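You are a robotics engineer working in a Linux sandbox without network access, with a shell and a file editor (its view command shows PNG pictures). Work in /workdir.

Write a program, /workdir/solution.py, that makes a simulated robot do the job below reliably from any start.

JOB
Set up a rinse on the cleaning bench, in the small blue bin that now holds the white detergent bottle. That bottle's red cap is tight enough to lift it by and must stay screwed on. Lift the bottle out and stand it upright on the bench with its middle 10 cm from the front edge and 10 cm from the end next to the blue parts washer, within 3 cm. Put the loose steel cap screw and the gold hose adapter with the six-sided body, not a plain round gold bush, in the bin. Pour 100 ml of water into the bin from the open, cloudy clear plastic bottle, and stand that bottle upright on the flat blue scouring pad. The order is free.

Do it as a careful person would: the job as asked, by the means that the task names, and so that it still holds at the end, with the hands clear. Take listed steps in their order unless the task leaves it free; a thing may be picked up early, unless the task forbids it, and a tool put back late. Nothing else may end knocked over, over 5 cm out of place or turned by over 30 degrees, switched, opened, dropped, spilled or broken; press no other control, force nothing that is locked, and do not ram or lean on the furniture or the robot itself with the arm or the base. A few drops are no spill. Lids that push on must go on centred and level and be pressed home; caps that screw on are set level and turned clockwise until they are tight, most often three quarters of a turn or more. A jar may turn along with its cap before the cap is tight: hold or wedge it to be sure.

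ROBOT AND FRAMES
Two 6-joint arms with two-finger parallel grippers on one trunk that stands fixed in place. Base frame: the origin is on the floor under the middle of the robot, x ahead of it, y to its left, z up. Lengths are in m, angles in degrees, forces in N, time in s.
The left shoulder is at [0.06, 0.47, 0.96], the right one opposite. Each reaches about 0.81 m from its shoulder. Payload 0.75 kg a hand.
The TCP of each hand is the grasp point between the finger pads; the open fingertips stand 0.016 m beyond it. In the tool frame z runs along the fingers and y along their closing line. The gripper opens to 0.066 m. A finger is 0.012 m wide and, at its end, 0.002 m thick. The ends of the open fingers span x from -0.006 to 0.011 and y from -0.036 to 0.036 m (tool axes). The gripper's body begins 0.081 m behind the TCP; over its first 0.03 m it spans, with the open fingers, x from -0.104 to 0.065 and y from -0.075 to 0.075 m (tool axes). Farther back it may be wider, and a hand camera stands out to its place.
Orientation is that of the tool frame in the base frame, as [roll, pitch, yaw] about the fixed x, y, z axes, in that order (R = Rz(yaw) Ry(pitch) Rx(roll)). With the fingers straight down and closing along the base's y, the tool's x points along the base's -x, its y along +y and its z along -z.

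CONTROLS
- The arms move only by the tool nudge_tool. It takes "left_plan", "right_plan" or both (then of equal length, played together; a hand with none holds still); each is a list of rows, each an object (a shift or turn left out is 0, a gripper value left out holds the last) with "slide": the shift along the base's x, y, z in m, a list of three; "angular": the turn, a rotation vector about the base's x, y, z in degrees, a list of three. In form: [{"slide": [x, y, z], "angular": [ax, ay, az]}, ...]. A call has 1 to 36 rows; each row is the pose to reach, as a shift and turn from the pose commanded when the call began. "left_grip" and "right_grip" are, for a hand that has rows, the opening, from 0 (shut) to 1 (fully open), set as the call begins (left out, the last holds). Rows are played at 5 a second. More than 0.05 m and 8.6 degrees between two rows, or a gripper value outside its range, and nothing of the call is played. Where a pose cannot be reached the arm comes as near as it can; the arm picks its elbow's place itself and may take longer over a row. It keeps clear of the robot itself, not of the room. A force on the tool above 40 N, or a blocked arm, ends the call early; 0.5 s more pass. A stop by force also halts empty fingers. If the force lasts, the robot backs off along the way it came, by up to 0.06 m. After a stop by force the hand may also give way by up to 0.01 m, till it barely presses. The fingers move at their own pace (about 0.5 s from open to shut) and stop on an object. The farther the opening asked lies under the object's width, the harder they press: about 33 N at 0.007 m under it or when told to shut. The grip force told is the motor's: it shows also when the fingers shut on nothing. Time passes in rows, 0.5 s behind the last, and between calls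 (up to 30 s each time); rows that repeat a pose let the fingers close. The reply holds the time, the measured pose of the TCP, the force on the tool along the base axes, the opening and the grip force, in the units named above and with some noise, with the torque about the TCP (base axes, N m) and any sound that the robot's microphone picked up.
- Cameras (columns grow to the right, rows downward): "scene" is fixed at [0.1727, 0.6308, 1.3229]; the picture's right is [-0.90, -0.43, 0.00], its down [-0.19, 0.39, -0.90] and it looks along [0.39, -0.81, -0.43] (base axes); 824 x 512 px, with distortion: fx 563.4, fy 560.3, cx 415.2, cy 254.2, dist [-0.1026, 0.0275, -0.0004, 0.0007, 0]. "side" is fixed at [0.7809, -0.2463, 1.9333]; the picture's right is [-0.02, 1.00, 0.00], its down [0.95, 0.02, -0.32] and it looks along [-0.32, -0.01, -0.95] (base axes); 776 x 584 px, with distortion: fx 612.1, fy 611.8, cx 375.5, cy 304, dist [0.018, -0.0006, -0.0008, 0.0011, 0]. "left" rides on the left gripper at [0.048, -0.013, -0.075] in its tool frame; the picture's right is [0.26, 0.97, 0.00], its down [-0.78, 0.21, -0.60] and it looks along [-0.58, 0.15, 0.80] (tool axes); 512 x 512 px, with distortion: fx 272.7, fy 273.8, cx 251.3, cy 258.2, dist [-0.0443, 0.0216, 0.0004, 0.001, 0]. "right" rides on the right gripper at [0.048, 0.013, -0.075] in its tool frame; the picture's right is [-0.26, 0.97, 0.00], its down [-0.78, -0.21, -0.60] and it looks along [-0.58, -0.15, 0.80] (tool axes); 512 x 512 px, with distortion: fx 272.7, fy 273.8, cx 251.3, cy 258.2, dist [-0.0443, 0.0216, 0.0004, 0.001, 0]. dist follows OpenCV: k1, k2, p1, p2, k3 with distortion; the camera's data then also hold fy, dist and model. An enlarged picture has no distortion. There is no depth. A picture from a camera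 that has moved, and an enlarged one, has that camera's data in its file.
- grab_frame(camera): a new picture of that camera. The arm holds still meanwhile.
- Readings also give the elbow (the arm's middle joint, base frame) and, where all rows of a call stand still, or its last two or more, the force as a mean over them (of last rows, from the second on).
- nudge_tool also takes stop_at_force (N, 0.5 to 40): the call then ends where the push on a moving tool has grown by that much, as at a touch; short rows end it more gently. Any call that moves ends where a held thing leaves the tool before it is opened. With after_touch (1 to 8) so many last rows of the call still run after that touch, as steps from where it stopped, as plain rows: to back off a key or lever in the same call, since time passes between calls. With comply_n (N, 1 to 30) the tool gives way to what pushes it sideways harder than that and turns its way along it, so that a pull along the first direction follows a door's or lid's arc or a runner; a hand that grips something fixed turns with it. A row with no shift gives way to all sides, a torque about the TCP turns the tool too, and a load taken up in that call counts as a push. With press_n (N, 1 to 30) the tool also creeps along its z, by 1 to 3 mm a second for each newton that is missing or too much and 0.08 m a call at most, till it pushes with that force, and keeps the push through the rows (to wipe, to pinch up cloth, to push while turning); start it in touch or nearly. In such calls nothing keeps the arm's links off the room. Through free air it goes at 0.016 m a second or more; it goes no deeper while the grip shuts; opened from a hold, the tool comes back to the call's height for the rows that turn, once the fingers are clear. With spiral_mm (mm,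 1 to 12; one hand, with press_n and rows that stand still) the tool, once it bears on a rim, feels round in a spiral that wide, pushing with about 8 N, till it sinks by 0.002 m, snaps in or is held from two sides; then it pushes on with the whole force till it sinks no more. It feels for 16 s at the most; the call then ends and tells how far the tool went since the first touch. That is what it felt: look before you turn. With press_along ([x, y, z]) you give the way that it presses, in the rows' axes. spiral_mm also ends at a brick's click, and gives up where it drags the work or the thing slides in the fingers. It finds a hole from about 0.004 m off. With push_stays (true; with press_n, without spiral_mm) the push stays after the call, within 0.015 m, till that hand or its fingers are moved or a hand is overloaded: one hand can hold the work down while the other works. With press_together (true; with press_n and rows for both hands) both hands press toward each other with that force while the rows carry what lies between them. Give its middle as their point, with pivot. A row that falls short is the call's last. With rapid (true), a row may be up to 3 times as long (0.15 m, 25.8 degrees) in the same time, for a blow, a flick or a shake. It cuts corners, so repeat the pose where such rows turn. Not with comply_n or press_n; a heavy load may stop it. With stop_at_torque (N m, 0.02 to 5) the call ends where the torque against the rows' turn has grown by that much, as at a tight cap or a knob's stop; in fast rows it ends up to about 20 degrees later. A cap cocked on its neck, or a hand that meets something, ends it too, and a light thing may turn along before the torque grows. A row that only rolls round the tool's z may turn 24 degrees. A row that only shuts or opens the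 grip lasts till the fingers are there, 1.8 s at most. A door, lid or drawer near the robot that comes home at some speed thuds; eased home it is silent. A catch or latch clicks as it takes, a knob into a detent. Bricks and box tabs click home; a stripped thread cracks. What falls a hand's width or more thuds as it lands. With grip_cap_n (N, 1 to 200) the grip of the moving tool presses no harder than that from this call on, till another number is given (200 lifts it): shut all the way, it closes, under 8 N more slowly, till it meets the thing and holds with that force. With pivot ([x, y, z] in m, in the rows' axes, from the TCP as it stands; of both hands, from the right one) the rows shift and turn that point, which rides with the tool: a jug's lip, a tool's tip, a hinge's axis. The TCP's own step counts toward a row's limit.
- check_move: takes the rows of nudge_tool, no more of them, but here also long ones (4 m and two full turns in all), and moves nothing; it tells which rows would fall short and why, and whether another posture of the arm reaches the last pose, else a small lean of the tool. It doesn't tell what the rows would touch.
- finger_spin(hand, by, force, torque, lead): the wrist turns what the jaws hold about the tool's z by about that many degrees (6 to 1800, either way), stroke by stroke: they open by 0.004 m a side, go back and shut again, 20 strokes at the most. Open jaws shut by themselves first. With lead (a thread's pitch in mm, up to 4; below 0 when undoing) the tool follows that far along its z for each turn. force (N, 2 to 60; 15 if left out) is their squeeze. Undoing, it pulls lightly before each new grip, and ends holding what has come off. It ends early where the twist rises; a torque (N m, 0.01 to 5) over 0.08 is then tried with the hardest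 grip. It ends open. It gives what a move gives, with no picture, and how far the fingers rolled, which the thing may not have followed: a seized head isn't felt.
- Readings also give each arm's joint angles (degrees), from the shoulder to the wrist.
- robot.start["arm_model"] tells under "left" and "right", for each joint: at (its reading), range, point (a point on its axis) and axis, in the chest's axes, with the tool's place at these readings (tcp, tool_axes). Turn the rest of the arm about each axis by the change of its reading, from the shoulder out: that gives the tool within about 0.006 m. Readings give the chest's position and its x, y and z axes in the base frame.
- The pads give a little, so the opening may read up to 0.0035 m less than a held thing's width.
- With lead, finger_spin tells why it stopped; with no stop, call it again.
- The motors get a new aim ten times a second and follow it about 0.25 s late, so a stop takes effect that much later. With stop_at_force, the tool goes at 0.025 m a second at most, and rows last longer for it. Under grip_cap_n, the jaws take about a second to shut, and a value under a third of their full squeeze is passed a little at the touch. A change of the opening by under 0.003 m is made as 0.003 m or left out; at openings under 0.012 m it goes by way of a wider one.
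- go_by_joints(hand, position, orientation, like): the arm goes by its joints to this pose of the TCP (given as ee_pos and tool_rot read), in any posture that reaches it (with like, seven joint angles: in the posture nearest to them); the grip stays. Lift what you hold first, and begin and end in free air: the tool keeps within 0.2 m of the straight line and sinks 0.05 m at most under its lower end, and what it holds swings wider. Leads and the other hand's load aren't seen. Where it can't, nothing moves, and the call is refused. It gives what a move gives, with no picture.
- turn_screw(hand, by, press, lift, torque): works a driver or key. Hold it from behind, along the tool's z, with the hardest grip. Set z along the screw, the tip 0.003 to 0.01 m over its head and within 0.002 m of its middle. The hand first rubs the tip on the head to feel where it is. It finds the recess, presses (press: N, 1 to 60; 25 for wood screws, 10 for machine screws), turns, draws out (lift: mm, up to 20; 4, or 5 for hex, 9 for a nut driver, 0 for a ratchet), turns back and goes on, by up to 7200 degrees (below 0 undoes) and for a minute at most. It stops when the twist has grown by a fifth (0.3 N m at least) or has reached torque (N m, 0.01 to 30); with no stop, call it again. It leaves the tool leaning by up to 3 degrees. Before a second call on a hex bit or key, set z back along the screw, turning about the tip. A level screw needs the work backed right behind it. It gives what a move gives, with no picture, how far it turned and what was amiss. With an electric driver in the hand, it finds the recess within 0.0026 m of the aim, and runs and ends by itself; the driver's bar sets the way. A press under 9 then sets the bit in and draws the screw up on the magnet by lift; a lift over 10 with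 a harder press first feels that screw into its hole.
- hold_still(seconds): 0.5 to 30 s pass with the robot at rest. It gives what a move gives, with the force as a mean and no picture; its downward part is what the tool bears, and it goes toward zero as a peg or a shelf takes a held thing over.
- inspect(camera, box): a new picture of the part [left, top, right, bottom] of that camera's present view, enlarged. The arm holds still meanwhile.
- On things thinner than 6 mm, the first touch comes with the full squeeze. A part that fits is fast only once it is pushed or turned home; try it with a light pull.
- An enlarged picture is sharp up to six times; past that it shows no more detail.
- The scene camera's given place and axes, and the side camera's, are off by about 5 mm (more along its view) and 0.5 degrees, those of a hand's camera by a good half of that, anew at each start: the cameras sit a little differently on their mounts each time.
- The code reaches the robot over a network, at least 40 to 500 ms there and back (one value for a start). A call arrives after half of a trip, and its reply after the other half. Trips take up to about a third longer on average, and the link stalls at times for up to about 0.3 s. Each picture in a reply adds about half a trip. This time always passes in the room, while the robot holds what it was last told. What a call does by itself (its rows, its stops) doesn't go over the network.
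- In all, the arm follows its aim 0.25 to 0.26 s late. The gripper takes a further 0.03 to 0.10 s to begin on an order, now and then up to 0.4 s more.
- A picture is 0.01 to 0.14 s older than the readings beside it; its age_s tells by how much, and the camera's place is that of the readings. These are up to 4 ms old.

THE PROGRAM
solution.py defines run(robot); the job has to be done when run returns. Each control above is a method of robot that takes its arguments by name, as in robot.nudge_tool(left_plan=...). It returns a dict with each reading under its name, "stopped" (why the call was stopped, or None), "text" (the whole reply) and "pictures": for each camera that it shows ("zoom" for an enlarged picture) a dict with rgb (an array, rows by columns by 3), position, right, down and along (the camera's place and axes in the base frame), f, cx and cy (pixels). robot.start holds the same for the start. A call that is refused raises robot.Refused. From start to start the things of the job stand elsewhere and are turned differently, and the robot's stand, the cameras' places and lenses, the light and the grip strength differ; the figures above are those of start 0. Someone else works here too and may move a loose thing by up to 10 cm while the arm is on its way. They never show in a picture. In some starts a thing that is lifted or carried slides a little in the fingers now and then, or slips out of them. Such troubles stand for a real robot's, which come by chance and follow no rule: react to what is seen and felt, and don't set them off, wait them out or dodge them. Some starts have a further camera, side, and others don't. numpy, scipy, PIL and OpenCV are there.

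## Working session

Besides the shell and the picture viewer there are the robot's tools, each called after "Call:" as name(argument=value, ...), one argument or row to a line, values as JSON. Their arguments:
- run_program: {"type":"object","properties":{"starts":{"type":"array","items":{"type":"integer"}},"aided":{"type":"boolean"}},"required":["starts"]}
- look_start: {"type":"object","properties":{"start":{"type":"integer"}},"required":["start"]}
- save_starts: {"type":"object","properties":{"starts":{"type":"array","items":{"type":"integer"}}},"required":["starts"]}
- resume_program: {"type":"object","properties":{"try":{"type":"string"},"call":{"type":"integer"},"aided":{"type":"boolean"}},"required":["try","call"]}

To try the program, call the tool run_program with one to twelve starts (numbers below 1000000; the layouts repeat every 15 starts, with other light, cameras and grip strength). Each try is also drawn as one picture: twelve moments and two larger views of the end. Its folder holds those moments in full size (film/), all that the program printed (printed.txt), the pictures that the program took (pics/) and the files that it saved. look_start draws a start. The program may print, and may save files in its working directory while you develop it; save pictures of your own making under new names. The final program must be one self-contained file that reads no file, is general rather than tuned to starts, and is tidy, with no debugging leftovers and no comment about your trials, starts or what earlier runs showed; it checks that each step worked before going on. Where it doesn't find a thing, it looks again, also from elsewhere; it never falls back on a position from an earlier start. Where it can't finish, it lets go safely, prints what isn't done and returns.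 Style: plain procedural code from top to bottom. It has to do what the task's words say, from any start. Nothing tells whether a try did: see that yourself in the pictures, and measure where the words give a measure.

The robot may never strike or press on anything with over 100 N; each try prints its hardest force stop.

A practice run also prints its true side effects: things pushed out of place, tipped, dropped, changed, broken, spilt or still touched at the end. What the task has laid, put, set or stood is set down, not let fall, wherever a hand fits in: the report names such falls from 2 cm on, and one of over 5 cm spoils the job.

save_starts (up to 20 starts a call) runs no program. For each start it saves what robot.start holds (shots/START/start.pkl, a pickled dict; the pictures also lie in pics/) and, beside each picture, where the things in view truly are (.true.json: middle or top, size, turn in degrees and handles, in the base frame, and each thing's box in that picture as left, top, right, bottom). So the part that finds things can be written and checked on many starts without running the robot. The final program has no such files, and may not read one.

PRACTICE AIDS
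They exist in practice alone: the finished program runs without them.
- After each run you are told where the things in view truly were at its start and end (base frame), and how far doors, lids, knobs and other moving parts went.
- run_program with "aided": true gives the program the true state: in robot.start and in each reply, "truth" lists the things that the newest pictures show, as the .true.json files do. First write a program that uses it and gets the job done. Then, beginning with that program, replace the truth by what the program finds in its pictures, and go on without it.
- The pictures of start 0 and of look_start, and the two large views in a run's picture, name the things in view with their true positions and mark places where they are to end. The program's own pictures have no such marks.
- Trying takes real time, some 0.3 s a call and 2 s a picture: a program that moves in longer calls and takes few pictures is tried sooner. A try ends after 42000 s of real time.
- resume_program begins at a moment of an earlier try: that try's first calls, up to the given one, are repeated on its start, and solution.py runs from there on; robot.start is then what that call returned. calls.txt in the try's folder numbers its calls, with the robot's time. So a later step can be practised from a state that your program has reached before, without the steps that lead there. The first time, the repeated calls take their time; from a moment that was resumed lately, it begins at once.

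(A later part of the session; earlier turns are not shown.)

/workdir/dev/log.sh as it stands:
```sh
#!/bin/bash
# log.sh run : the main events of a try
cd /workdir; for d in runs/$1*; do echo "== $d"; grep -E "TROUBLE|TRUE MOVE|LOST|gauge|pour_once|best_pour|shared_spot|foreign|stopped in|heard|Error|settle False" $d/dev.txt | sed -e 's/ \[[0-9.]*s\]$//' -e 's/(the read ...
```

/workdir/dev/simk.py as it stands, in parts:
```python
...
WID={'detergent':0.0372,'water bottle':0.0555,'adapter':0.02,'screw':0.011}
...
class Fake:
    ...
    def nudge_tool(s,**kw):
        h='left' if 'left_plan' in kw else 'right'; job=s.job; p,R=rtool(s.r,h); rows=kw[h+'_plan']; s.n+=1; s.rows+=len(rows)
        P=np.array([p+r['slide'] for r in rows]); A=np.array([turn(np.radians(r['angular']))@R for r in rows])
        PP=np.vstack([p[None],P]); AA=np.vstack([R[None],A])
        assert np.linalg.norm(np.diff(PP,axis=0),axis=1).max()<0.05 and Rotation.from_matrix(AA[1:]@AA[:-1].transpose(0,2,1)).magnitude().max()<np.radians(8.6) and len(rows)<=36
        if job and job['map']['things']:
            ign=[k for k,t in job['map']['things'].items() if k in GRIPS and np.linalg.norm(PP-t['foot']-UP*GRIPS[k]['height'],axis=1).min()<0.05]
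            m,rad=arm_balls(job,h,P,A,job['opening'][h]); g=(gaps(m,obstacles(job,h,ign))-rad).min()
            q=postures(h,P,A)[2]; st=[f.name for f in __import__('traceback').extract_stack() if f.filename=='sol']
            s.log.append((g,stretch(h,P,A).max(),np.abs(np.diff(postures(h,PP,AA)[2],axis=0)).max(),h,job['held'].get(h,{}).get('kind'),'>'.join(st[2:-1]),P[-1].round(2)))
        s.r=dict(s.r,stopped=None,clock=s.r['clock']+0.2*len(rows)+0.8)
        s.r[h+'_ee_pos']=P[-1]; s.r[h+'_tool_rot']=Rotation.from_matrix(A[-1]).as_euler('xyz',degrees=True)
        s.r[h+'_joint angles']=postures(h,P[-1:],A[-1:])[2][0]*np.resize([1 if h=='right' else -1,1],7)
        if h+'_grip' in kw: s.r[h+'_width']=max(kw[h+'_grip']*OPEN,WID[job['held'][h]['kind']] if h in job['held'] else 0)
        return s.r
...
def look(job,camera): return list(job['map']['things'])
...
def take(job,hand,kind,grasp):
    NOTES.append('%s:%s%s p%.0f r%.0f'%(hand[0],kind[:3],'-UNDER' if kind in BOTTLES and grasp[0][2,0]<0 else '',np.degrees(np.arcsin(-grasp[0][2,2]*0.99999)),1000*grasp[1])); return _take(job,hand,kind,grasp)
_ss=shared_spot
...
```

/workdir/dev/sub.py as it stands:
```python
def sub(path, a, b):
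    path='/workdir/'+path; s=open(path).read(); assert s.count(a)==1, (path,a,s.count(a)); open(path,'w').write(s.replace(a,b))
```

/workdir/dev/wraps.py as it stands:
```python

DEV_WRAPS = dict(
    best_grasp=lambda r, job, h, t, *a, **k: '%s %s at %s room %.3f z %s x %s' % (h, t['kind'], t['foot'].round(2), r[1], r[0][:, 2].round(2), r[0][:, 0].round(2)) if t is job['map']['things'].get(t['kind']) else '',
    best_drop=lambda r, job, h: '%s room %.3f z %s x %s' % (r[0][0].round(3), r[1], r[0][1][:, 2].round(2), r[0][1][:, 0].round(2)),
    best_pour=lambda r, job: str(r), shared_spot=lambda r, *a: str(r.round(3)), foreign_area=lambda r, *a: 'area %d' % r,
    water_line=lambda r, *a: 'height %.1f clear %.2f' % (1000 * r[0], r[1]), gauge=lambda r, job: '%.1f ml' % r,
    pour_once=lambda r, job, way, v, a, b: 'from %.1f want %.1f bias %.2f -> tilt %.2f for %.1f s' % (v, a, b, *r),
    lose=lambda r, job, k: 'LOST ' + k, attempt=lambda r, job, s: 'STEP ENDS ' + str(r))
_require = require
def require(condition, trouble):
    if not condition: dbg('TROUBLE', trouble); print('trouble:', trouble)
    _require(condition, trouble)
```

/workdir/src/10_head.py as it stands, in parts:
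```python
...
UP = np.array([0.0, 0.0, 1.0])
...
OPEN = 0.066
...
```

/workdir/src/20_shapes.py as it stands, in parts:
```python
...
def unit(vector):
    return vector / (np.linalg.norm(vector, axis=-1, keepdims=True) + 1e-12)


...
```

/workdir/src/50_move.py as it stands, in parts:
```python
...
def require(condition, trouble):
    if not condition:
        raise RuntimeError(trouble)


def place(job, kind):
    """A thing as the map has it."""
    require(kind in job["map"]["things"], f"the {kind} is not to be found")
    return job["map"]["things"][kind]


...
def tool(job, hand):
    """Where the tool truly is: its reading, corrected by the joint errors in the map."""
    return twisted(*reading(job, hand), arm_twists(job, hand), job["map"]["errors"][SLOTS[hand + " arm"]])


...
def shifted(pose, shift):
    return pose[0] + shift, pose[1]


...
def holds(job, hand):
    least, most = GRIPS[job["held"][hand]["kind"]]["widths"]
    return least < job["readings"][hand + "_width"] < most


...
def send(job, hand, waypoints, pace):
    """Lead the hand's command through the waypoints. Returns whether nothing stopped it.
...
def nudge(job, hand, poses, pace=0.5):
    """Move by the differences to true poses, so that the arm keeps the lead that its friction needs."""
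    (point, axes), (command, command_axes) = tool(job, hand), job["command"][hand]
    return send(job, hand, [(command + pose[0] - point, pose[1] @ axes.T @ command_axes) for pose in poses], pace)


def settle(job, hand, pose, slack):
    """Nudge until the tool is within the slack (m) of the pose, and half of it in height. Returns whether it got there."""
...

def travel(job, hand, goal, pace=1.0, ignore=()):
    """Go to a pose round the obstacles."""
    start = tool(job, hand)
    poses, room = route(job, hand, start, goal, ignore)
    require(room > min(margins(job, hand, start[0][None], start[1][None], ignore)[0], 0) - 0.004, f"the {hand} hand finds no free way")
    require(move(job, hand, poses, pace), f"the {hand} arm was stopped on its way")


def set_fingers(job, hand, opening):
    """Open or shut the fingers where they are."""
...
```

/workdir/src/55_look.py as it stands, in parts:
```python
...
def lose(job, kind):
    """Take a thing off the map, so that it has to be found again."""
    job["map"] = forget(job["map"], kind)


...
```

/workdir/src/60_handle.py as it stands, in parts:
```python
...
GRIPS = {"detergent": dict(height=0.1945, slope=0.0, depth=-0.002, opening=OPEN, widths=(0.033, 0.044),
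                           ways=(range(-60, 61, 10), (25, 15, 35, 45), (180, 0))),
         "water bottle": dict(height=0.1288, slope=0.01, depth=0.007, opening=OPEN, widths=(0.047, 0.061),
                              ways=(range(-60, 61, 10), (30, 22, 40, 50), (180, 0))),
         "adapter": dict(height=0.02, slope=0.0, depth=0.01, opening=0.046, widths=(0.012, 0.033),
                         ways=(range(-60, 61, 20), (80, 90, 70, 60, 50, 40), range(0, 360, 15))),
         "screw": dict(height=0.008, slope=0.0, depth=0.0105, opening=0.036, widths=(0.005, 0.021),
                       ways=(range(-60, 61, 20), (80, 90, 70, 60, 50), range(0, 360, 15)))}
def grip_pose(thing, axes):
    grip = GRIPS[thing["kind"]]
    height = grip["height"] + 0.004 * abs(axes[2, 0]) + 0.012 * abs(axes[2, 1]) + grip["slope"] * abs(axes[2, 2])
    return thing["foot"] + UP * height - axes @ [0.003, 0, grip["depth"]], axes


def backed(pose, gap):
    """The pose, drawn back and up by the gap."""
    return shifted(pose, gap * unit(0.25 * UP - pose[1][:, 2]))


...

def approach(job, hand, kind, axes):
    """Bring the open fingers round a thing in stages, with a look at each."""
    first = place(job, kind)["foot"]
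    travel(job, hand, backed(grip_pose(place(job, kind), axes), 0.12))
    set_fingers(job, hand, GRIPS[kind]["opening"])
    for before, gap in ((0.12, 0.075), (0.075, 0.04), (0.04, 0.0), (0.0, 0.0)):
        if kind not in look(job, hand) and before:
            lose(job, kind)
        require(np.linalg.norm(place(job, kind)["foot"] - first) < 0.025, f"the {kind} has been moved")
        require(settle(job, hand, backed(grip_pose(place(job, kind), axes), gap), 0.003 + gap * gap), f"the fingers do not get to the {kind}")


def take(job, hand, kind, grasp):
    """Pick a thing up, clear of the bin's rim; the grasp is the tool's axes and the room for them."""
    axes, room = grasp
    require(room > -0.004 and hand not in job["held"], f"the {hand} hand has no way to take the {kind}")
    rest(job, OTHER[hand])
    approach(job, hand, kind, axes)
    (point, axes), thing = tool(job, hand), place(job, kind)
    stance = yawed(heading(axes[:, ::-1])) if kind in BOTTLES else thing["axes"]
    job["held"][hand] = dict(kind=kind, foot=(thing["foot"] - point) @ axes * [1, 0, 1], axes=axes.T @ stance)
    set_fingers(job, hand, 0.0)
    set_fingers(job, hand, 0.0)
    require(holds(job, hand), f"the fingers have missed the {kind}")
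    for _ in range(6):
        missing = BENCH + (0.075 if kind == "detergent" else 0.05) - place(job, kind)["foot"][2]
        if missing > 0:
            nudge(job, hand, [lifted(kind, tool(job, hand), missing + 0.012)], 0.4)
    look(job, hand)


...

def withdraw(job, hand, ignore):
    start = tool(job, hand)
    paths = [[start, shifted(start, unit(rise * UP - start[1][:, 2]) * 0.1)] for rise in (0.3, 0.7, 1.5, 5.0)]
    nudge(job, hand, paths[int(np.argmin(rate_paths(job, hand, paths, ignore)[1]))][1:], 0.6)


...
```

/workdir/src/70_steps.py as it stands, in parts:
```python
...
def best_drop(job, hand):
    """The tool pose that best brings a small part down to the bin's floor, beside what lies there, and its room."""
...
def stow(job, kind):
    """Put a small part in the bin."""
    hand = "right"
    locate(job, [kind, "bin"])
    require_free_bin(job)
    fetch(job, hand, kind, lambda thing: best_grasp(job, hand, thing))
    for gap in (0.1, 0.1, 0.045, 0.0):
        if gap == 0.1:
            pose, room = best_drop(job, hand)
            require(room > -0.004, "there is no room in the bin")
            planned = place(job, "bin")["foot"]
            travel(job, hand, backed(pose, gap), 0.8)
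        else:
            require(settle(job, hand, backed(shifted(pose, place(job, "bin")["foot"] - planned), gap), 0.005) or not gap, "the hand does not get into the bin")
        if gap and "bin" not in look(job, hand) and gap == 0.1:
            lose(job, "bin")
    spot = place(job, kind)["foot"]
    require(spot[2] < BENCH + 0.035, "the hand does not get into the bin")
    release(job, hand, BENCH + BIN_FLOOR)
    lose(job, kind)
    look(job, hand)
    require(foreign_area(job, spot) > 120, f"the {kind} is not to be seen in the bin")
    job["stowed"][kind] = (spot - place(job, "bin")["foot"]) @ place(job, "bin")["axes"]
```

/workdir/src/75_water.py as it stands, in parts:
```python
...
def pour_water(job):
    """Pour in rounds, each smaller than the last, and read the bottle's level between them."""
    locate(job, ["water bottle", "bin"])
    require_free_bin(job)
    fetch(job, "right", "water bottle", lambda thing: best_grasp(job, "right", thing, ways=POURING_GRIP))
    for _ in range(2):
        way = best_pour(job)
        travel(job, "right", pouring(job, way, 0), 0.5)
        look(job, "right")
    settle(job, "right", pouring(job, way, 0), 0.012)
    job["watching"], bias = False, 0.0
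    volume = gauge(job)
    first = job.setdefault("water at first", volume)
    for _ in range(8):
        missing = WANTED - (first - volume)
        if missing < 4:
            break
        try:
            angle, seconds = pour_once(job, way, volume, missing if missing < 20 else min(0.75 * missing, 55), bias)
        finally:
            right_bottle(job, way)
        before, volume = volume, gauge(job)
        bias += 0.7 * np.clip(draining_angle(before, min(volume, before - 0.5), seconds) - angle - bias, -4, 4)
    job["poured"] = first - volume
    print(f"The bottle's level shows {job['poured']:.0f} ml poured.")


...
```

```bash
cd /workdir; python - <<'E'
import sys; sys.path.insert(0,'dev')
from sub import sub
sub('src/50_move.py','''    least, most = GRIPS[job["held"][hand]["kind"]]["widths"]
    return least < job["readings"][hand + "_width"] < most
''','''    return job["readings"][hand + "_width"] > GRIPS[job["held"][hand]["kind"]]["widths"][0]
''')
sub('src/50_move.py','''def travel(job''','''def touch_down(job, hand, pose):
    """Sink the hand to a pose at which it may touch the ground; what it falls short by is taken off its command again."""
    for gap in (0.018, 0.0):
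        nudge(job, hand, [backed(pose, gap)], 0.2)
    short = tool(job, hand)[0][2] - pose[0][2]
    if short > 0.001:
        send(job, hand, [shifted(job["command"][hand], short * UP)], 0.5)


def travel(job''')
sub('src/60_handle.py','''dict(height=0.1288, slope=0.01, depth=0.007, opening=OPEN, widths=(0.047, 0.061),''','''dict(height=0.1298, slope=0.01, depth=0.007, opening=OPEN, widths=(0.047, 0.057),''')
sub('src/60_handle.py','''dict(height=0.02, slope=0.0, depth=0.01, opening=0.046, widths=(0.012, 0.033),''','''dict(height=0.025, slope=0.0, depth=0.01, opening=0.046, widths=(0.01, 0.023),''')
sub('src/60_handle.py','''dict(height=0.008, slope=0.0, depth=0.0105,''','''dict(height=0.007, slope=0.0, depth=0.0105,''')
sub('src/60_handle.py','''        require(settle(job, hand, backed(grip_pose(place(job, kind), axes), gap), 0.003 + gap * gap), f"the fingers do not get to the {kind}")
''','''        pose = backed(grip_pose(place(job, kind), axes), gap)
        if kind == "screw" and not gap:
            touch_down(job, hand, pose)
            return
        require(settle(job, hand, pose, 0.003 + gap * gap), f"the fingers do not get to the {kind}")


def clasp(job, hand, kind):
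    """Shut the fingers on a thing; if they stop on the wider part below the grip, try a little higher."""
    least, most = GRIPS[kind]["widths"]
    for _ in range(3):
        set_fingers(job, hand, 0.0)
        width = job["opening"][hand]
        if least < width < most:
            return
        set_fingers(job, hand, GRIPS[kind]["opening"])
        require(width > least, f"the fingers have missed the {kind}")
        settle(job, hand, shifted(tool(job, hand), 0.004 * UP), 0.003)
    raise RuntimeError(f"the fingers get no hold on the {kind}")
''')
sub('src/60_handle.py','''    approach(job, hand, kind, axes)
    (point''','''    approach(job, hand, kind, axes)
    clasp(job, hand, kind)
    (point''')
sub('src/60_handle.py','''    set_fingers(job, hand, 0.0)
    set_fingers(job, hand, 0.0)
    require(holds(job, hand), f"the fingers have missed the {kind}")
''','')
sub('src/60_handle.py','''def withdraw(job, hand, ignore):
    start = tool(job, hand)
''','''def withdraw(job, hand, ignore):
    """Raise the open fingers off what they stand round, and draw the hand back."""
    nudge(job, hand, [shifted(tool(job, hand), 0.028 * UP)], 0.3)
    start = tool(job, hand)
''')
sub('src/60_handle.py','''unit(rise * UP - start[1][:, 2]) * 0.1)]''','''unit(rise * UP - start[1][:, 2]) * 0.08)]''')
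sub('src/70_steps.py','''    for gap in (0.1, 0.1, 0.045, 0.0):
        if gap == 0.1:
            pose, room = best_drop(job, hand)
            require(room > -0.004, "there is no room in the bin")
            planned = place(job, "bin")["foot"]
            travel(job, hand, backed(pose, gap), 0.8)
        else:
            require(settle(job, hand, backed(shifted(pose, place(job, "bin")["foot"] - planned), gap), 0.005) or not gap, "the hand does not get into the bin")
        if gap and "bin" not in look(job, hand) and gap == 0.1:
            lose(job, "bin")
''','''    for _ in range(2):
        pose, room = best_drop(job, hand)
        require(room > -0.004, "there is no room in the bin")
        pose = shifted(pose, -place(job, "bin")["foot"])
        travel(job, hand, backed(shifted(pose, place(job, "bin")["foot"]), 0.1), 0.8)
        if "bin" not in look(job, hand):
            lose(job, "bin")
    require(settle(job, hand, backed(shifted(pose, place(job, "bin")["foot"]), 0.045), 0.005), "the hand does not get over the bin")
    look(job, hand)
    touch_down(job, hand, shifted(pose, place(job, "bin")["foot"]))
''')
E
grep -n "def set_fingers" -A8 src/50_move.py; dev/build.sh dev/wraps.py; python dev/simk.py 0 1
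```

```text
127:def set_fingers(job, hand, opening):
128-    """Open or shut the fingers where they are."""
129-    rows = [dict(slide=[0, 0, 0], angular=[0, 0, 0])] * 3
130-    note_reply(job, job["robot"].nudge_tool(**{hand + "_plan": rows, hand + "_grip": min(opening / OPEN, 1.0)}))
131-    if job["readings"]["stopped"]:
132-        job["command"][hand] = reading(job, hand)
133-    job["opening"][hand] = job["readings"][hand + "_width"]
134-
135-
1652 solution.py
0 r:det p15 r20 TROUBLE the fingers have missed the detergent r:det p15 r20 TROUBLE the fingers have missed the detergent r:det p15 r20 TROUBLE the fingers have missed the detergent TROUBLE the detergent bottle is still in the bin TROUBLE the detergent bottle is still in the bin TROUBLE the detergent bottle is still in the bin TROUBLE the detergent bottle is still in the bin TROUBLE the detergent bottle is still in the bin TROUBLE the detergent bottle is still in the bin TROUBLE the detergent bottle is still in the bin TROUBLE the detergent bottle is still in the bin TROUBLE the detergent bottle is still in the bin l:wat p22 r31 TROUBLE the fingers have missed the water bottle l:wat p22 r31 TROUBLE the fingers have missed the water bottle l:wat p22 r31 TROUBLE the fingers have missed the water bottle r:det p15 r20 TROUBLE the fingers have missed the detergent r:det p15 r20 TROUBLE the fingers have missed the detergent r:det p15 r20 TROUBLE the fingers have missed the detergent TROUBLE the detergent bottle is still in the bin TROUBLE the detergent bottle is still in the bin TROUBLE the detergent bottle is still in the bin TROUBLE the detergent bottle is still in the bin TROUBLE the detergent bottle is still in the bin TROUBLE the detergent bottle is still in the bin TROUBLE the detergent bottle is still in the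 bin TROUBLE the detergent bottle is still in the bin TROUBLE the detergent bottle is still in the bin l:wat p22 r31 TROUBLE the fingers have missed the water bottle l:wat p22 r31 TROUBLE the fingers have missed the water bottle l:wat p22 r31 TROUBLE the fingers have missed the water bottle r:det p15 r20 TROUBLE the fingers have missed the detergent r:det p15 r20 TROUBLE the fingers have missed the detergent r:det p15 r20 TROUBLE the fingers have missed the detergent TROUBLE the detergent bottle is still in the bin TROUBLE the detergent bottle is still in the bin TROUBLE the detergent bottle is still in the bin TROUBLE the detergent bottle is still in the bin TROUBLE the detergent bottle is still in the bin TROUBLE the detergent bottle is still in the bin TROUBLE the detergent bottle is still in the bin TROUBLE the detergent bottle is still in the bin TROUBLE the detergent bottle is still in the bin l:wat p22 r31 TROUBLE the fingers have missed the water bottle l:wat p22 r31 TROUBLE the fingers have missed the water bottle l:wat p22 r31 TROUBLE the fingers have missed the water bottle ['Not done: stand the detergent bottle at its place (the fingers have missed the detergent).', 'Not done: put the hose adapter in the bin (the detergent bottle is still in the bin).', 'Not done: put the cap screw in the bin (the detergent bottle is still in the bin).', 'Not done: pour 100 ml of water into the bin (the detergent bottle is still in the bin).', 'Not done: stand the water bottle on the pad (the fingers have missed the water bottle).'] | calls 182 t 491 cpu 42
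    gap 18 l _bottle>fetch>take>approach>settle>nudge | stretch 0.503 l clear_hands>let_go>withdraw>nudge | dq 4 gent>take>approach>travel>move
1 r:det p15 r9 TROUBLE the fingers have missed the detergent r:det p15 r9 TROUBLE the fingers have missed the detergent r:det p15 r9 TROUBLE the fingers have missed the detergent TROUBLE the detergent bottle is still in the bin TROUBLE the detergent bottle is still in the bin TROUBLE the detergent bottle is still in the bin TROUBLE the detergent bottle is still in the bin TROUBLE the detergent bottle is still in the bin TROUBLE the detergent bottle is still in the bin TROUBLE the detergent bottle is still in the bin TROUBLE the detergent bottle is still in the bin TROUBLE the detergent bottle is still in the bin l:wat p22 r10 TROUBLE the fingers have missed the water bottle l:wat p22 r10 TROUBLE the fingers have missed the water bottle l:wat p22 r10 TROUBLE the fingers have missed the water bottle r:det p15 r9 TROUBLE the fingers have missed the detergent r:det p15 r9 TROUBLE the fingers have missed the detergent r:det p15 r9 TROUBLE the fingers have missed the detergent TROUBLE the detergent bottle is still in the bin TROUBLE the detergent bottle is still in the bin TROUBLE the detergent bottle is still in the bin TROUBLE the detergent bottle is still in the bin TROUBLE the detergent bottle is still in the bin TROUBLE the detergent bottle is still in the bin TROUBLE the detergent bottle is still in the bin TROUBLE the detergent bottle is still in the bin TROUBLE the detergent bottle is still in the bin l:wat p22 r10 TROUBLE the fingers have missed the water bottle l:wat p22 r10 TROUBLE the fingers have missed the water bottle l:wat p22 r10 TROUBLE the fingers have missed the water bottle r:det p15 r9 TROUBLE the fingers have missed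 the detergent r:det p15 r9 TROUBLE the fingers have missed the detergent r:det p15 r9 TROUBLE the fingers have missed the detergent TROUBLE the detergent bottle is still in the bin TROUBLE the detergent bottle is still in the bin TROUBLE the detergent bottle is still in the bin TROUBLE the detergent bottle is still in the bin TROUBLE the detergent bottle is still in the bin TROUBLE the detergent bottle is still in the bin TROUBLE the detergent bottle is still in the bin TROUBLE the detergent bottle is still in the bin TROUBLE the detergent bottle is still in the bin l:wat p22 r10 TROUBLE the fingers have missed the water bottle l:wat p22 r10 TROUBLE the fingers have missed the water bottle l:wat p22 r10 TROUBLE the fingers have missed the water bottle ['Not done: stand the detergent bottle at its place (the fingers have missed the detergent).', 'Not done: put the hose adapter in the bin (the detergent bottle is still in the bin).', 'Not done: put the cap screw in the bin (the detergent bottle is still in the bin).', 'Not done: pour 100 ml of water into the bin (the detergent bottle is still in the bin).', 'Not done: stand the water bottle on the pad (the fingers have missed the water bottle).'] | calls 191 t 509 cpu 42
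    gap 18 l _bottle>fetch>take>approach>settle>nudge | stretch 0.537 r clear_hands>let_go>withdraw>nudge | dq 9 ar_hands>let_go>withdraw>nudge
```

```bash
cd /workdir; python - <<'E'
import sys; sys.path.insert(0,'dev')
from sub import sub
sub('dev/simk.py',"""max(kw[h+'_grip']*OPEN,WID[job['held'][h]['kind']] if h in job['held'] else 0)""","""kw[h+'_grip']*OPEN or WID[s.kind]""")
sub('dev/simk.py',"""    NOTES.append('%s:%s%s p""","""    job['robot'].kind=kind; NOTES.append('%s:%s%s p""")
E
python dev/simk.py 0 1 | cut -c1-300
```

```text
0 r:det p15 r20 r:ada p80 r33 drop p70 t26 r17 r:scr p80 r44 drop p70 t30 r13 r:wat p22 r45 pour (0.0, 0.13, 0) r34 spot(40,-1) l:wat-UNDER p22 r39  | calls 104 t 224 cpu 29
    gap 12 r stand_detergent>take>nudge | stretch 0.557 r <lambda>>stow>release>withdraw>nudge | dq 15 er_bottle>set_down>travel>move
1 r:det p15 r9 r:ada p70 r38 drop p60 t16 r4 r:scr p70 r9 drop p50 t58 r-3 spot(49,4) l:wat-UNDER p30 r17 r:wat p22 r34 pour (0.025, 0.12, 6) r9 spot(43,4) l:wat p22 r10  | calls 129 t 322 cpu 44
    gap -3 r <lambda>>stow>touch_down>nudge | stretch 0.597 r <lambda>>stow>release>withdraw>nudge | dq 19 pour_water>right_bottle>nudge
```

Call:
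run_program(
  starts=[3,1,4,7],
  aided=true,
)

```text
start 3: the program ran to its end; ended at 486 s after 234 calls; force stops 0; side effects: none; picture: runs/020_start3/film.png
truly, at the start (base frame, m): detergent bottle middle [0.5, -0.109, 0.918], turned 90.0 degrees; cleaning bench top top [0.46, 0.05, 0.82], turned -90.0 degrees; hose adapter middle [0.314, 0.105, 0.839], turned -53.0 degrees; parts bin middle [0.5, -0.109, 0.85], turned 90.0 degrees; kit screw middle [0.35, -0.076, 0.829], turned 76.0 degrees; catch bottle middle [0.46, 0.021, 0.891], turned 90.0 degrees; scouring pad middle [0.571, 0.138, 0.825], turned -10.0 degrees; detergent bottle cap middle [0.5, -0.109, 1.021], turned 90.0 degrees; ultrasonic bath power switch middle [0.357, -0.25, 0.88], turned to -0.0 degrees (shut 0.0, open 90.0); ultrasonic bath time dial middle [0.357, -0.34, 0.88], turned to -0.0 degrees (shut 0.0, open 120.0); ultrasonic bath start button middle [0.36, -0.41, 0.868], slid to -0.0 (shut 0.0, open 0.004)
truly, at the end (base frame, m): detergent bottle middle [0.39, 0.151, 0.915], turned 116.0 degrees; cleaning bench top top [0.46, 0.05, 0.82], turned -90.0 degrees; hose adapter middle [0.495, -0.113, 0.842], turned -34.0 degrees; parts bin middle [0.5, -0.109, 0.85], turned 90.0 degrees; kit screw middle [0.541, -0.094, 0.832], turned 74.0 degrees; catch bottle middle [0.571, 0.143, 0.9], turned 30.0 degrees; scouring pad middle [0.571, 0.138, 0.825], turned -10.0 degrees; ultrasonic bath time dial middle [0.357, -0.34, 0.88], turned to -0.0 degrees (shut 0.0, open 120.0); detergent bottle cap middle [0.39, 0.151, 1.018], turned 116.0 degrees; ultrasonic bath power switch middle [0.357, -0.25, 0.88], turned to -0.0 degrees (shut 0.0, open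 90.0); ultrasonic bath start button middle [0.36, -0.41, 0.868], slid to -0.0 (shut 0.0, open 0.004); drying oven power switch middle [0.477, -0.62, 0.882], turned to -0.0 degrees (shut 0.0, open 90.0)
truly, parts that move: ultrasonic bath power switch turns from 0 (shut) to 90 (open) degrees: -0 at the start, -0 to -0 on the way, -0 at the end; ultrasonic bath time dial turns from 0 (shut) to 120 (open) degrees: -0 at the start, -0 to -0 on the way, -0 at the end; ultrasonic bath start button slides from 0 (shut) to 4 (open) mm: -0 at the start, -0 to -0 on the way, -0 at the end; drying oven power switch turns from 0 (shut) to 90 (open) degrees: -0 at the start, -0 to -0 on the way, -0 at the end; cleaning bench clean rag drawer slides from 0 (shut) to 336 (open) mm: -0 at the start, -0 to -0 on the way, -0 at the end
trouble: the adapter has been moved
The bottle's level shows 97 ml poured.

start 1: the program ran to its end; ended at 601 s after 254 calls; force stops 1, the hardest at 40 N; side effects: kit screw was let fall 2 cm into its place; picture: runs/020_start1/film.png
truly, at the start (base frame, m): detergent bottle middle [0.634, -0.08, 0.918], turned 90.0 degrees; cleaning bench top top [0.51, 0.05, 0.82], turned -90.0 degrees; hose adapter middle [0.426, -0.047, 0.839], turned -86.0 degrees; parts bin middle [0.634, -0.08, 0.85], turned 90.0 degrees; kit screw middle [0.514, -0.03, 0.829], turned -40.0 degrees; catch bottle middle [0.581, 0.096, 0.891], turned -85.0 degrees; scouring pad middle [0.714, 0.14, 0.825], turned 180.0 degrees; ultrasonic bath power switch middle [0.407, -0.25, 0.88], turned to -0.0 degrees (shut 0.0, open 90.0); ultrasonic bath time dial middle [0.407, -0.34, 0.88], turned to -0.0 degrees (shut 0.0, open 120.0);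 detergent bottle cap middle [0.634, -0.08, 1.021], turned 90.0 degrees; ultrasonic bath start button middle [0.409, -0.41, 0.868], slid to -0.0 (shut 0.0, open 0.004)
truly, at the end (base frame, m): detergent bottle middle [0.441, 0.151, 0.915], turned 109.0 degrees; cleaning bench top top [0.51, 0.05, 0.82], turned -90.0 degrees; hose adapter middle [0.614, -0.077, 0.842], turned -110.0 degrees; parts bin middle [0.638, -0.079, 0.85], turned 90.0 degrees; kit screw middle [0.675, -0.064, 0.831], turned 146.0 degrees; catch bottle middle [0.711, 0.14, 0.9], turned -27.0 degrees; scouring pad middle [0.714, 0.14, 0.825], turned 180.0 degrees; ultrasonic bath time dial middle [0.407, -0.34, 0.88], turned to -0.0 degrees (shut 0.0, open 120.0); ultrasonic bath power switch middle [0.407, -0.25, 0.88], turned to -0.0 degrees (shut 0.0, open 90.0); ultrasonic bath start button middle [0.409, -0.41, 0.868], slid to -0.0 (shut 0.0, open 0.004); detergent bottle cap middle [0.441, 0.151, 1.018], turned 109.0 degrees
truly, parts that move: ultrasonic bath power switch turns from 0 (shut) to 90 (open) degrees: -0 at the start, -0 to -0 on the way, -0 at the end; ultrasonic bath time dial turns from 0 (shut) to 120 (open) degrees: -0 at the start, -0 to -0 on the way, -0 at the end; ultrasonic bath start button slides from 0 (shut) to 4 (open) mm: -0 at the start, -0 to -0 on the way, -0 at the end; cleaning bench clean rag drawer slides from 0 (shut) to 336 (open) mm: -0 at the start, -0 to -0 on the way, -0 at the end
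The bottle's level shows 101 ml poured.

start 4: the program ran to its end; ended at 609 s after 234 calls; force stops 0; side effects: none; picture: runs/020_start4/film.png
truly, at the start (base frame, m): detergent bottle middle [0.5, -0.061, 0.918], turned 90.0 degrees; cleaning bench top top [0.46, 0.1, 0.82], turned -90.0 degrees; hose adapter middle [0.311, 0.146, 0.839], turned 128.0 degrees; parts bin middle [0.5, -0.061, 0.85], turned 90.0 degrees; kit screw middle [0.361, -0.014, 0.829], turned 126.0 degrees; catch bottle middle [0.46, 0.069, 0.891], turned 90.0 degrees; scouring pad middle [0.536, 0.215, 0.825], turned -53.0 degrees; drying oven door middle [0.48, -0.723, 1.09], turned to -0.0 degrees (shut 0.0, open 105.0); drying oven time dial middle [0.477, -0.67, 0.882], turned to -0.0 degrees (shut 0.0, open 120.0); drying oven start button middle [0.479, -0.805, 0.868], slid to -0.0 (shut 0.0, open 0.004); detergent bottle cap middle [0.5, -0.061, 1.021], turned 90.0 degrees; ultrasonic bath time dial middle [0.357, -0.29, 0.88], turned to -0.0 degrees (shut 0.0, open 120.0)
truly, at the end (base frame, m): detergent bottle middle [0.392, 0.201, 0.915], turned 101.0 degrees; cleaning bench top top [0.46, 0.1, 0.82], turned -90.0 degrees; hose adapter middle [0.528, -0.079, 0.842], turned 105.0 degrees; parts bin middle [0.5, -0.061, 0.85], turned 90.0 degrees; kit screw middle [0.479, -0.06, 0.832], turned 116.0 degrees; catch bottle middle [0.543, 0.231, 0.9], turned 42.0 degrees; scouring pad middle [0.536, 0.215, 0.825], turned -53.0 degrees; ultrasonic bath time dial middle [0.357, -0.29, 0.88], turned to -0.0 degrees (shut 0.0, open 120.0); detergent bottle cap middle [0.392, 0.201, 1.018], turned 101.0 degrees; ultrasonic bath start button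 middle [0.359, -0.36, 0.868], slid to -0.0 (shut 0.0, open 0.004); ultrasonic bath power switch middle [0.357, -0.2, 0.88], turned to -0.0 degrees (shut 0.0, open 90.0); drying oven power switch middle [0.477, -0.57, 0.882], turned to -0.0 degrees (shut 0.0, open 90.0); drying oven door middle [0.48, -0.723, 1.09], turned to -0.0 degrees (shut 0.0, open 105.0)
truly, parts that move: drying oven door turns from 0 (shut) to 105 (open) degrees: -0 at the start, -0 to -0 on the way, -0 at the end; drying oven time dial turns from 0 (shut) to 120 (open) degrees: -0 at the start, -0 to -0 on the way, -0 at the end; drying oven start button slides from 0 (shut) to 4 (open) mm: -0 at the start, -0 to -0 on the way, -0 at the end; ultrasonic bath time dial turns from 0 (shut) to 120 (open) degrees: -0 at the start, -0 to -0 on the way, -0 at the end; ultrasonic bath power switch turns from 0 (shut) to 90 (open) degrees: -0 at the start, -0 to -0 on the way, -0 at the end; cleaning bench clean rag drawer slides from 0 (shut) to 336 (open) mm: -0 at the start, -0 to -0 on the way, -0 at the end; ultrasonic bath start button slides from 0 (shut) to 4 (open) mm: -0 at the start, -0 to -0 on the way, -0 at the end; drying oven power switch turns from 0 (shut) to 90 (open) degrees: -0 at the start, -0 to -0 on the way, -0 at the end
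The bottle's level shows 97 ml poured.

start 7: the program ran to its end; ended at 532 s after 230 calls; force stops 0; side effects: none; picture: runs/020_start7/film.png
truly, at the start (base frame, m): detergent bottle middle [0.46, -0.08, 0.918], turned 90.0 degrees; cleaning bench top top [0.46, 0.05, 0.82], turned -90.0 degrees; hose adapter middle [0.32, 0.108, 0.839], turned 121.0 degrees; parts bin middle [0.46, -0.08, 0.85], turned 90.0 degrees; kit screw middle [0.311, -0.056, 0.829], turned 164.0 degrees; catch bottle middle [0.42, 0.05, 0.891], turned 90.0 degrees; scouring pad middle [0.556, 0.081, 0.825], turned -76.0 degrees; detergent bottle cap middle [0.46, -0.08, 1.021], turned 90.0 degrees; ultrasonic bath power switch middle [0.357, -0.25, 0.88], turned to -0.0 degrees (shut 0.0, open 90.0)
truly, at the end (base frame, m): detergent bottle middle [0.392, 0.15, 0.915], turned 104.0 degrees; cleaning bench top top [0.46, 0.05, 0.82], turned -90.0 degrees; hose adapter middle [0.465, -0.067, 0.836], turned -121.0 degrees; parts bin middle [0.46, -0.08, 0.85], turned 90.0 degrees; kit screw middle [0.448, -0.077, 0.844], turned 57.0 degrees; catch bottle middle [0.559, 0.085, 0.9], turned 20.0 degrees; scouring pad middle [0.556, 0.081, 0.825], turned -76.0 degrees; ultrasonic bath time dial middle [0.357, -0.34, 0.88], turned to -0.0 degrees (shut 0.0, open 120.0); detergent bottle cap middle [0.392, 0.15, 1.018], turned 104.0 degrees; ultrasonic bath start button middle [0.36, -0.41, 0.868], slid to -0.0 (shut 0.0, open 0.004); ultrasonic bath power switch middle [0.357, -0.25, 0.88], turned to -0.0 degrees (shut 0.0, open 90.0); drying oven power switch middle [0.477, -0.62, 0.882], turned to -0.0 degrees (shut 0.0, open 90.0)
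truly, parts that move: ultrasonic bath power switch turns from 0 (shut) to 90 (open) degrees: -0 at the start, -0 to -0 on the way, -0 at the end; drying oven power switch turns from 0 (shut) to 90 (open) degrees: -0 at the start, -0 to -0 on the way, -0 at the end; ultrasonic bath time dial turns from 0 (shut) to 120 (open) degrees: -0 at the start, -0 to -0 on the way, -0 at the end; ultrasonic bath start button slides from 0 (shut) to 4 (open) mm: -0 at the start, -0 to -0 on the way, -0 at the end; cleaning bench clean rag drawer slides from 0 (shut) to 336 (open) mm: -0 at the start, -0 to -0 on the way, -0 at the end
The bottle's level shows 96 ml poured.
```

```bash
cd /workdir; dev/log.sh 020
```

```text
== runs/020_start1
72 lose LOST adapter
73 foreign_area area 1307
84 TRUE MOVE screw [ 0.514 -0.03   0.829] -> [ 0.516 -0.026  0.829]
98 TRUE MOVE adapter [ 0.61  -0.079  0.842] -> [ 0.614 -0.076  0.842]
98 TRUE MOVE bin [ 0.634 -0.08   0.85 ] -> [ 0.638 -0.078  0.85 ]
102   r nudge 14  t255 [ 0.652  -0.0723  0.8913] q [ 37  61  31 -16  51  82] F [-28. -22.  -2.] w 0.0245 0.0 stopped in row 4 (right hand): the force on the tool passed its limit at 40 N 
102 lose LOST screw
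103 foreign_area area 772
105 shared_spot [0.485 0.051 0.817]
153 best_pour (-0.025, 0.12, 6)
155 best_pour (-0.025, 0.12, 6)
164 gauge 178.3 ml
170 pour_once from 178.3 want 55.0 bias 0.00 -> tilt 87.98 for 4.0 s
176 gauge 87.1 ml
182 pour_once from 87.1 want 8.7 bias 2.29 -> tilt 87.43 for 4.1 s
188 gauge 77.3 ml
189 shared_spot [0.424 0.048 0.817]
237 TRUE MOVE water bottle [0.714 0.14  0.899] -> [0.711 0.14  0.9  ]
== runs/020_start3
52 TRUE MOVE adapter [0.314 0.105 0.839] -> [0.328 0.048 0.839]
53 TRUE MOVE adapter [0.328 0.048 0.839] -> [0.329 0.045 0.839]
53 TROUBLE the adapter has been moved
54 TRUE MOVE adapter [0.329 0.045 0.839] -> [0.333 0.027 0.839]
83 lose LOST adapter
84 foreign_area area 1041
97 TRUE MOVE screw [ 0.35  -0.076  0.829] -> [ 0.347 -0.076  0.829]
109 TRUE MOVE adapter [ 0.498 -0.113  0.842] -> [ 0.495 -0.113  0.842]
111 lose LOST screw
112 foreign_area area 820
128 best_pour (0.0, 0.12, -6)
130 best_pour (0.0, 0.12, -6)
136 gauge 152.7 ml
142 pour_once from 152.7 want 55.0 bias 0.00 -> tilt 88.99 for 5.8 s
147 gauge 89.9 ml
153 pour_once from 89.9 want 27.9 bias 0.35 -> tilt 91.75 for 5.0 s
158 gauge 68.5 ml
164 pour_once from 68.5 want 15.7 bias -0.42 -> tilt 92.32 for 7.5 s
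169 gauge 55.9 ml
170 shared_spot [0.348 0.044 0.817]
== runs/020_start4
75 lose LOST adapter
76 foreign_area area 1169
103 lose LOST screw
104 foreign_area area 717
127 best_pour (0.0, 0.12, 0)
129 best_pour (0.0, 0.12, 0)
136 gauge 155.1 ml
142 pour_once from 155.1 want 55.0 bias 0.00 -> tilt 88.60 for 6.5 s
147 gauge 91.7 ml
153 pour_once from 91.7 want 27.5 bias 0.45 -> tilt 90.66 for 7.7 s
158 gauge 65.2 ml
164 pour_once from 65.2 want 10.1 bias 0.20 -> tilt 91.27 for 7.4 s
169 gauge 57.7 ml
170 shared_spot [0.35  0.09  0.818]
== runs/020_start7
74 lose LOST adapter
75 foreign_area area 736
100 TRUE MOVE adapter [ 0.454 -0.069  0.836] -> [ 0.456 -0.067  0.835]
102 TRUE MOVE adapter [ 0.456 -0.067  0.836] -> [ 0.465 -0.067  0.836]
104 lose LOST screw
105 foreign_area area 1340
119 best_pour (0.0, 0.13, 6)
121 best_pour (0.0, 0.13, 6)
128 gauge 187.2 ml
134 pour_once from 187.2 want 55.0 bias 0.00 -> tilt 86.05 for 5.9 s
139 gauge 122.0 ml
145 pour_once from 122.0 want 26.1 bias 0.49 -> tilt 87.68 for 6.9 s
150 gauge 94.1 ml
156 pour_once from 94.1 want 6.9 bias 0.54 -> tilt 88.10 for 4.1 s
161 gauge 90.8 ml
162 shared_spot [0.347 0.047 0.818]
```

View /workdir/runs/020_start1/film.png

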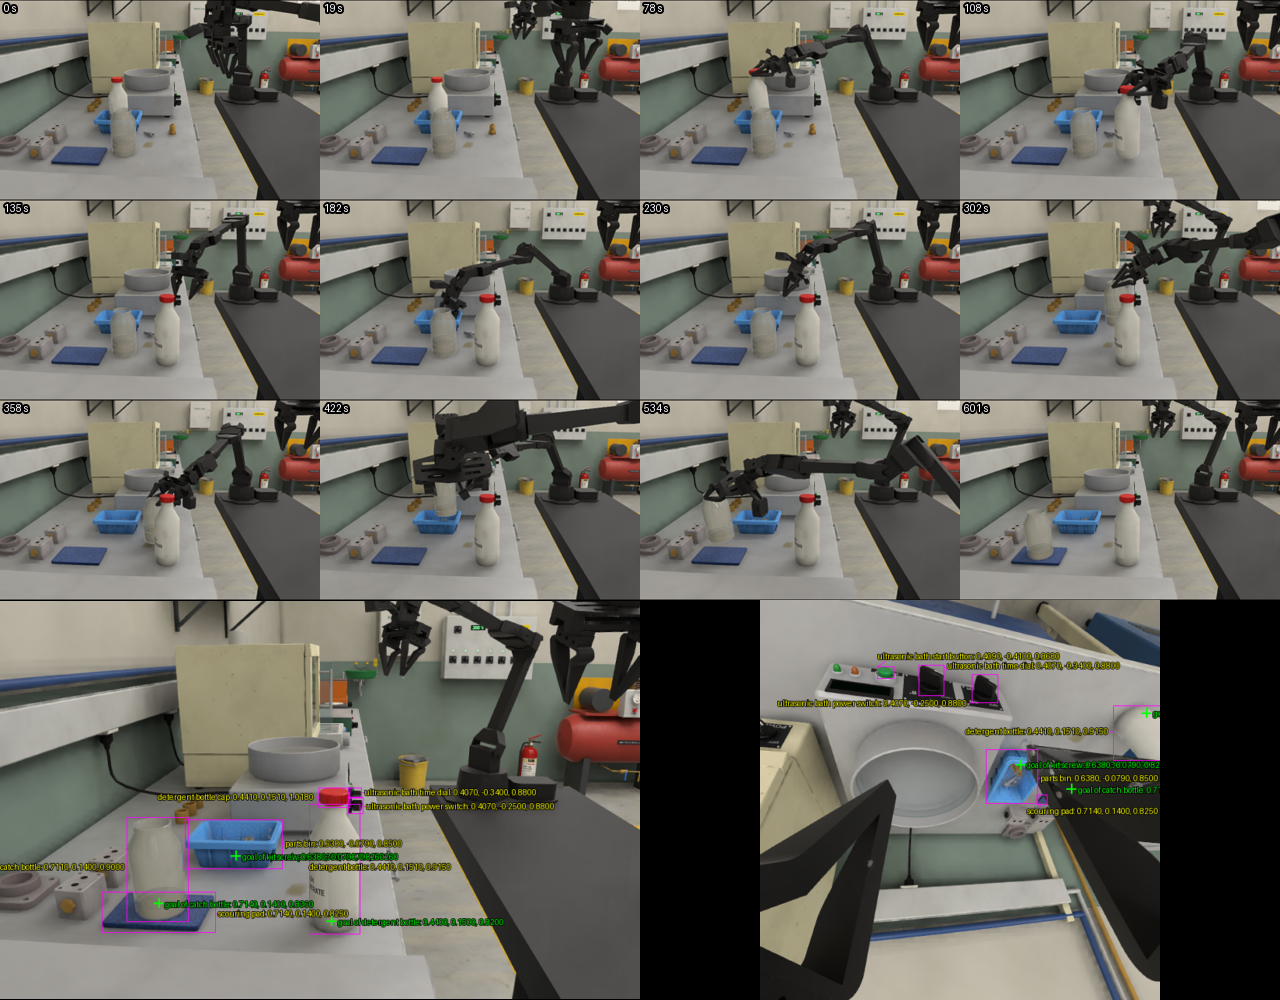

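```bash
cd /workdir; sed -n '/^8[89] /,/^104 /p;/^164 /,/^176 /p' runs/020_start1/dev.txt | grep -v " true " | sed 's/stops so far.*//' | cut -c1-200
```

```text
88   r nudge 36  t230 [ 0.5311 -0.1077  0.9638] q [ 42  28  76 -18  45  61] F [-16. -13.  -3.] w 0.0105 23.1  
89   r nudge 9  t233 [ 0.599  -0.0863  0.9657] q [ 40  40  56 -20  46  87] F [-20. -15.  -2.] w 0.0105 22.9  
90 track right bin(630,-72,-0|0|t0) sup [33] strain -3 [0.6s]
90 best_drop [ 0.652 -0.07   0.86 ] room -0.003 z [ 0.6   0.22 -0.77] x [-0.65  0.68 -0.32] [2.2s]
90 route right room 0.013 via [[0.6, -0.09, 0.96], [0.6, -0.09, 0.95], [0.6, -0.09, 0.94]] [0.5s]
91   r nudge 2  t237 [ 0.6024 -0.0887  0.9587] q [ 39  40  58 -20  44  87] F [4. 3. 6.] w 0.0105 23.2  
92 track right bin(630,-72,-0|0|t0) sup [29] strain 1 [2.6s]
93   r nudge 11  t243 [ 0.6315 -0.0791  0.8902] q [ 38  52  48 -20  42  87] F [-22. -17.   0.] w 0.0105 23.4  
94   r nudge 2  t244 [ 0.6321 -0.0782  0.8922] q [ 38  52  48 -20  43  86] F [-7. -4. -3.] w 0.0105 22.9  
95   r nudge 2  t245 [ 0.6318 -0.0785  0.8968] q [ 38  52  46 -20  44  86] F [-18. -15.  -5.] w 0.0105 23.2  
95 settle True err [-1.3 -0.9 -2.1] [-1.1  0.8  0. ] [0.0s]
96 track right bin(630,-72,-0|0|t0) sup [38] strain 0 [0.7s]
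97   r nudge 5  t247 [ 0.6449 -0.072   0.8843] q [ 38  57  41 -19  43  85] F [-24. -20.   0.] w 0.0105 22.9  
98 TRUE MOVE adapter [ 0.61  -0.079  0.842] -> [ 0.614 -0.076  0.842]
98 TRUE MOVE bin [ 0.634 -0.08   0.85 ] -> [ 0.638 -0.078  0.85 ]
98   r nudge 5  t249 [ 0.6571 -0.0665  0.8745] q [ 38  62  34 -18  45  84] F [-27. -20.   5.] w 0.0105 23.2  
99   r nudge 3  t250 [ 0.6561 -0.0681  0.8722] q [ 38  62  32 -18  47  83] F [-22. -18.  -2.] w 0.0105 23.2  
100   r nudge 3 {'right_grip': 0.3712121212121212} t252 [ 0.6566 -0.0679  0.8724] q [ 38  62  32 -18  47  83] F [3. 4. 4.] w 0.0245 0.2  
101   r nudge 5  t253 [ 0.6569 -0.0682  0.8989] q [ 37  62  27 -16  52  81] F [-24. -18.  -2.] w 0.0245 0.1  
102   r nudge 14  t255 [ 0.652  -0.0723  0.8913] q [ 37  61  31 -16  51  82] F [-28. -22.  -2.] w 0.0245 0.0 stopped in row 4 (right hand): the force on the tool passed its limit at 40 N (the readings
102 lose LOST screw [0.0s]
103 track right bin(631,-72,-0|0|t0) sup [25] strain 2 [0.5s]
103 foreign_area area 772 [0.0s]
103 attempt STEP ENDS None [20.0s]
103 best_grasp right water bottle at [0.58 0.1  0.82] room -0.003 z [ 0.68  0.63 -0.37] x [0.27 0.26 0.93] [0.0s]
103 best_grasp left water bottle at [0.58 0.1  0.82] room 0.018 z [ 0.22 -0.84 -0.5 ] x [ 0.13 -0.48  0.87] [0.1s]
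103 route right room -0.002 via [[0.49, -0.16, 0.96], [0.37, -0.22, 1.06], [0.27, -0.25, 1.17], [0.28, -0.28, 1.17], [0.29, -0.32, 1.17], [0.3, -0.36, 1.17]] [0.7s]
104   r nudge 36  t264 [ 0.3159 -0.3568  1.1778] q [ 25 -24  93  -1  92   0] F [ 8.  6. 12.] w 0.0245 0.1  
164 water_line height 42.3 clear 2.08 [0.1s]
164 gauge 178.3 ml [1.9s]
165   r nudge 32  t398 [ 0.5981 -0.0357  0.9983] q [ 46  40  62 -51  31 -55] F [16. 17. -5.] w 0.0547 21.9  
166 track left det(437,157,1|43|t0) bin(637,-74,-0|0|t0) pad(713,147,-0|-180|t0) wat(595,75,101|-8|t57) sup [21, 30, 36, 36] strain 3 [0.3s]
167 track right det(437,157,1|43|t0) bin(636,-73,-0|0|t0) wat(597,72,99|-9|t57) sup [11, 14, 47] strain -2 [0.9s]
168   r nudge 9  t402 [ 0.5991 -0.0353  0.9907] q [ 43  37  70 -62  15 -35] F [16. 17. -9.] w 0.0547 22.5  
169   r nudge 15  t406 [ 0.5973 -0.0421  0.9755] q [  40   37   79 -138   10   56] F [17. 12. -8.] w 0.0547 22.3  
170   r hold_ 0  t408 [ 0.5973 -0.0425  0.9757] q [  40   37   79 -138   10   56] F [15.  9. -7.] w 0.0547 22.2  
170 pour_once from 178.3 want 55.0 bias 0.00 -> tilt 87.98 for 4.0 s [1.5s]
171   r nudge 36  t416 [ 0.5857 -0.0253  1.0663] q [  49   42   44  -44   50 -122] F [-19. -25.  -9.] w 0.0547 21.7  
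172   r nudge 4  t417 [ 0.5877 -0.026   1.065 ] q [  50   43   43  -47   51 -124] F [-20. -24.  -9.] w 0.0547 22.2  
173   r nudge 10  t420 [ 0.5909 -0.0263  1.0467] q [  50   43   49  -58   47 -112] F [-4. -6. -1.] w 0.0544 21.2  
174   r hold_ 0  t422 [ 0.5908 -0.0261  1.0467] q [  50   43   49  -58   47 -112] F [-4. -5. -2.] w 0.0544 21.6  
175 track left det(437,157,1|43|t0) bin(636,-73,-0|0|t0) pad(713,146,-0|-180|t0) wat(594,-27,83|4|t1) sup [20, 31, 36, 36] strain 3 [0.3s]
```

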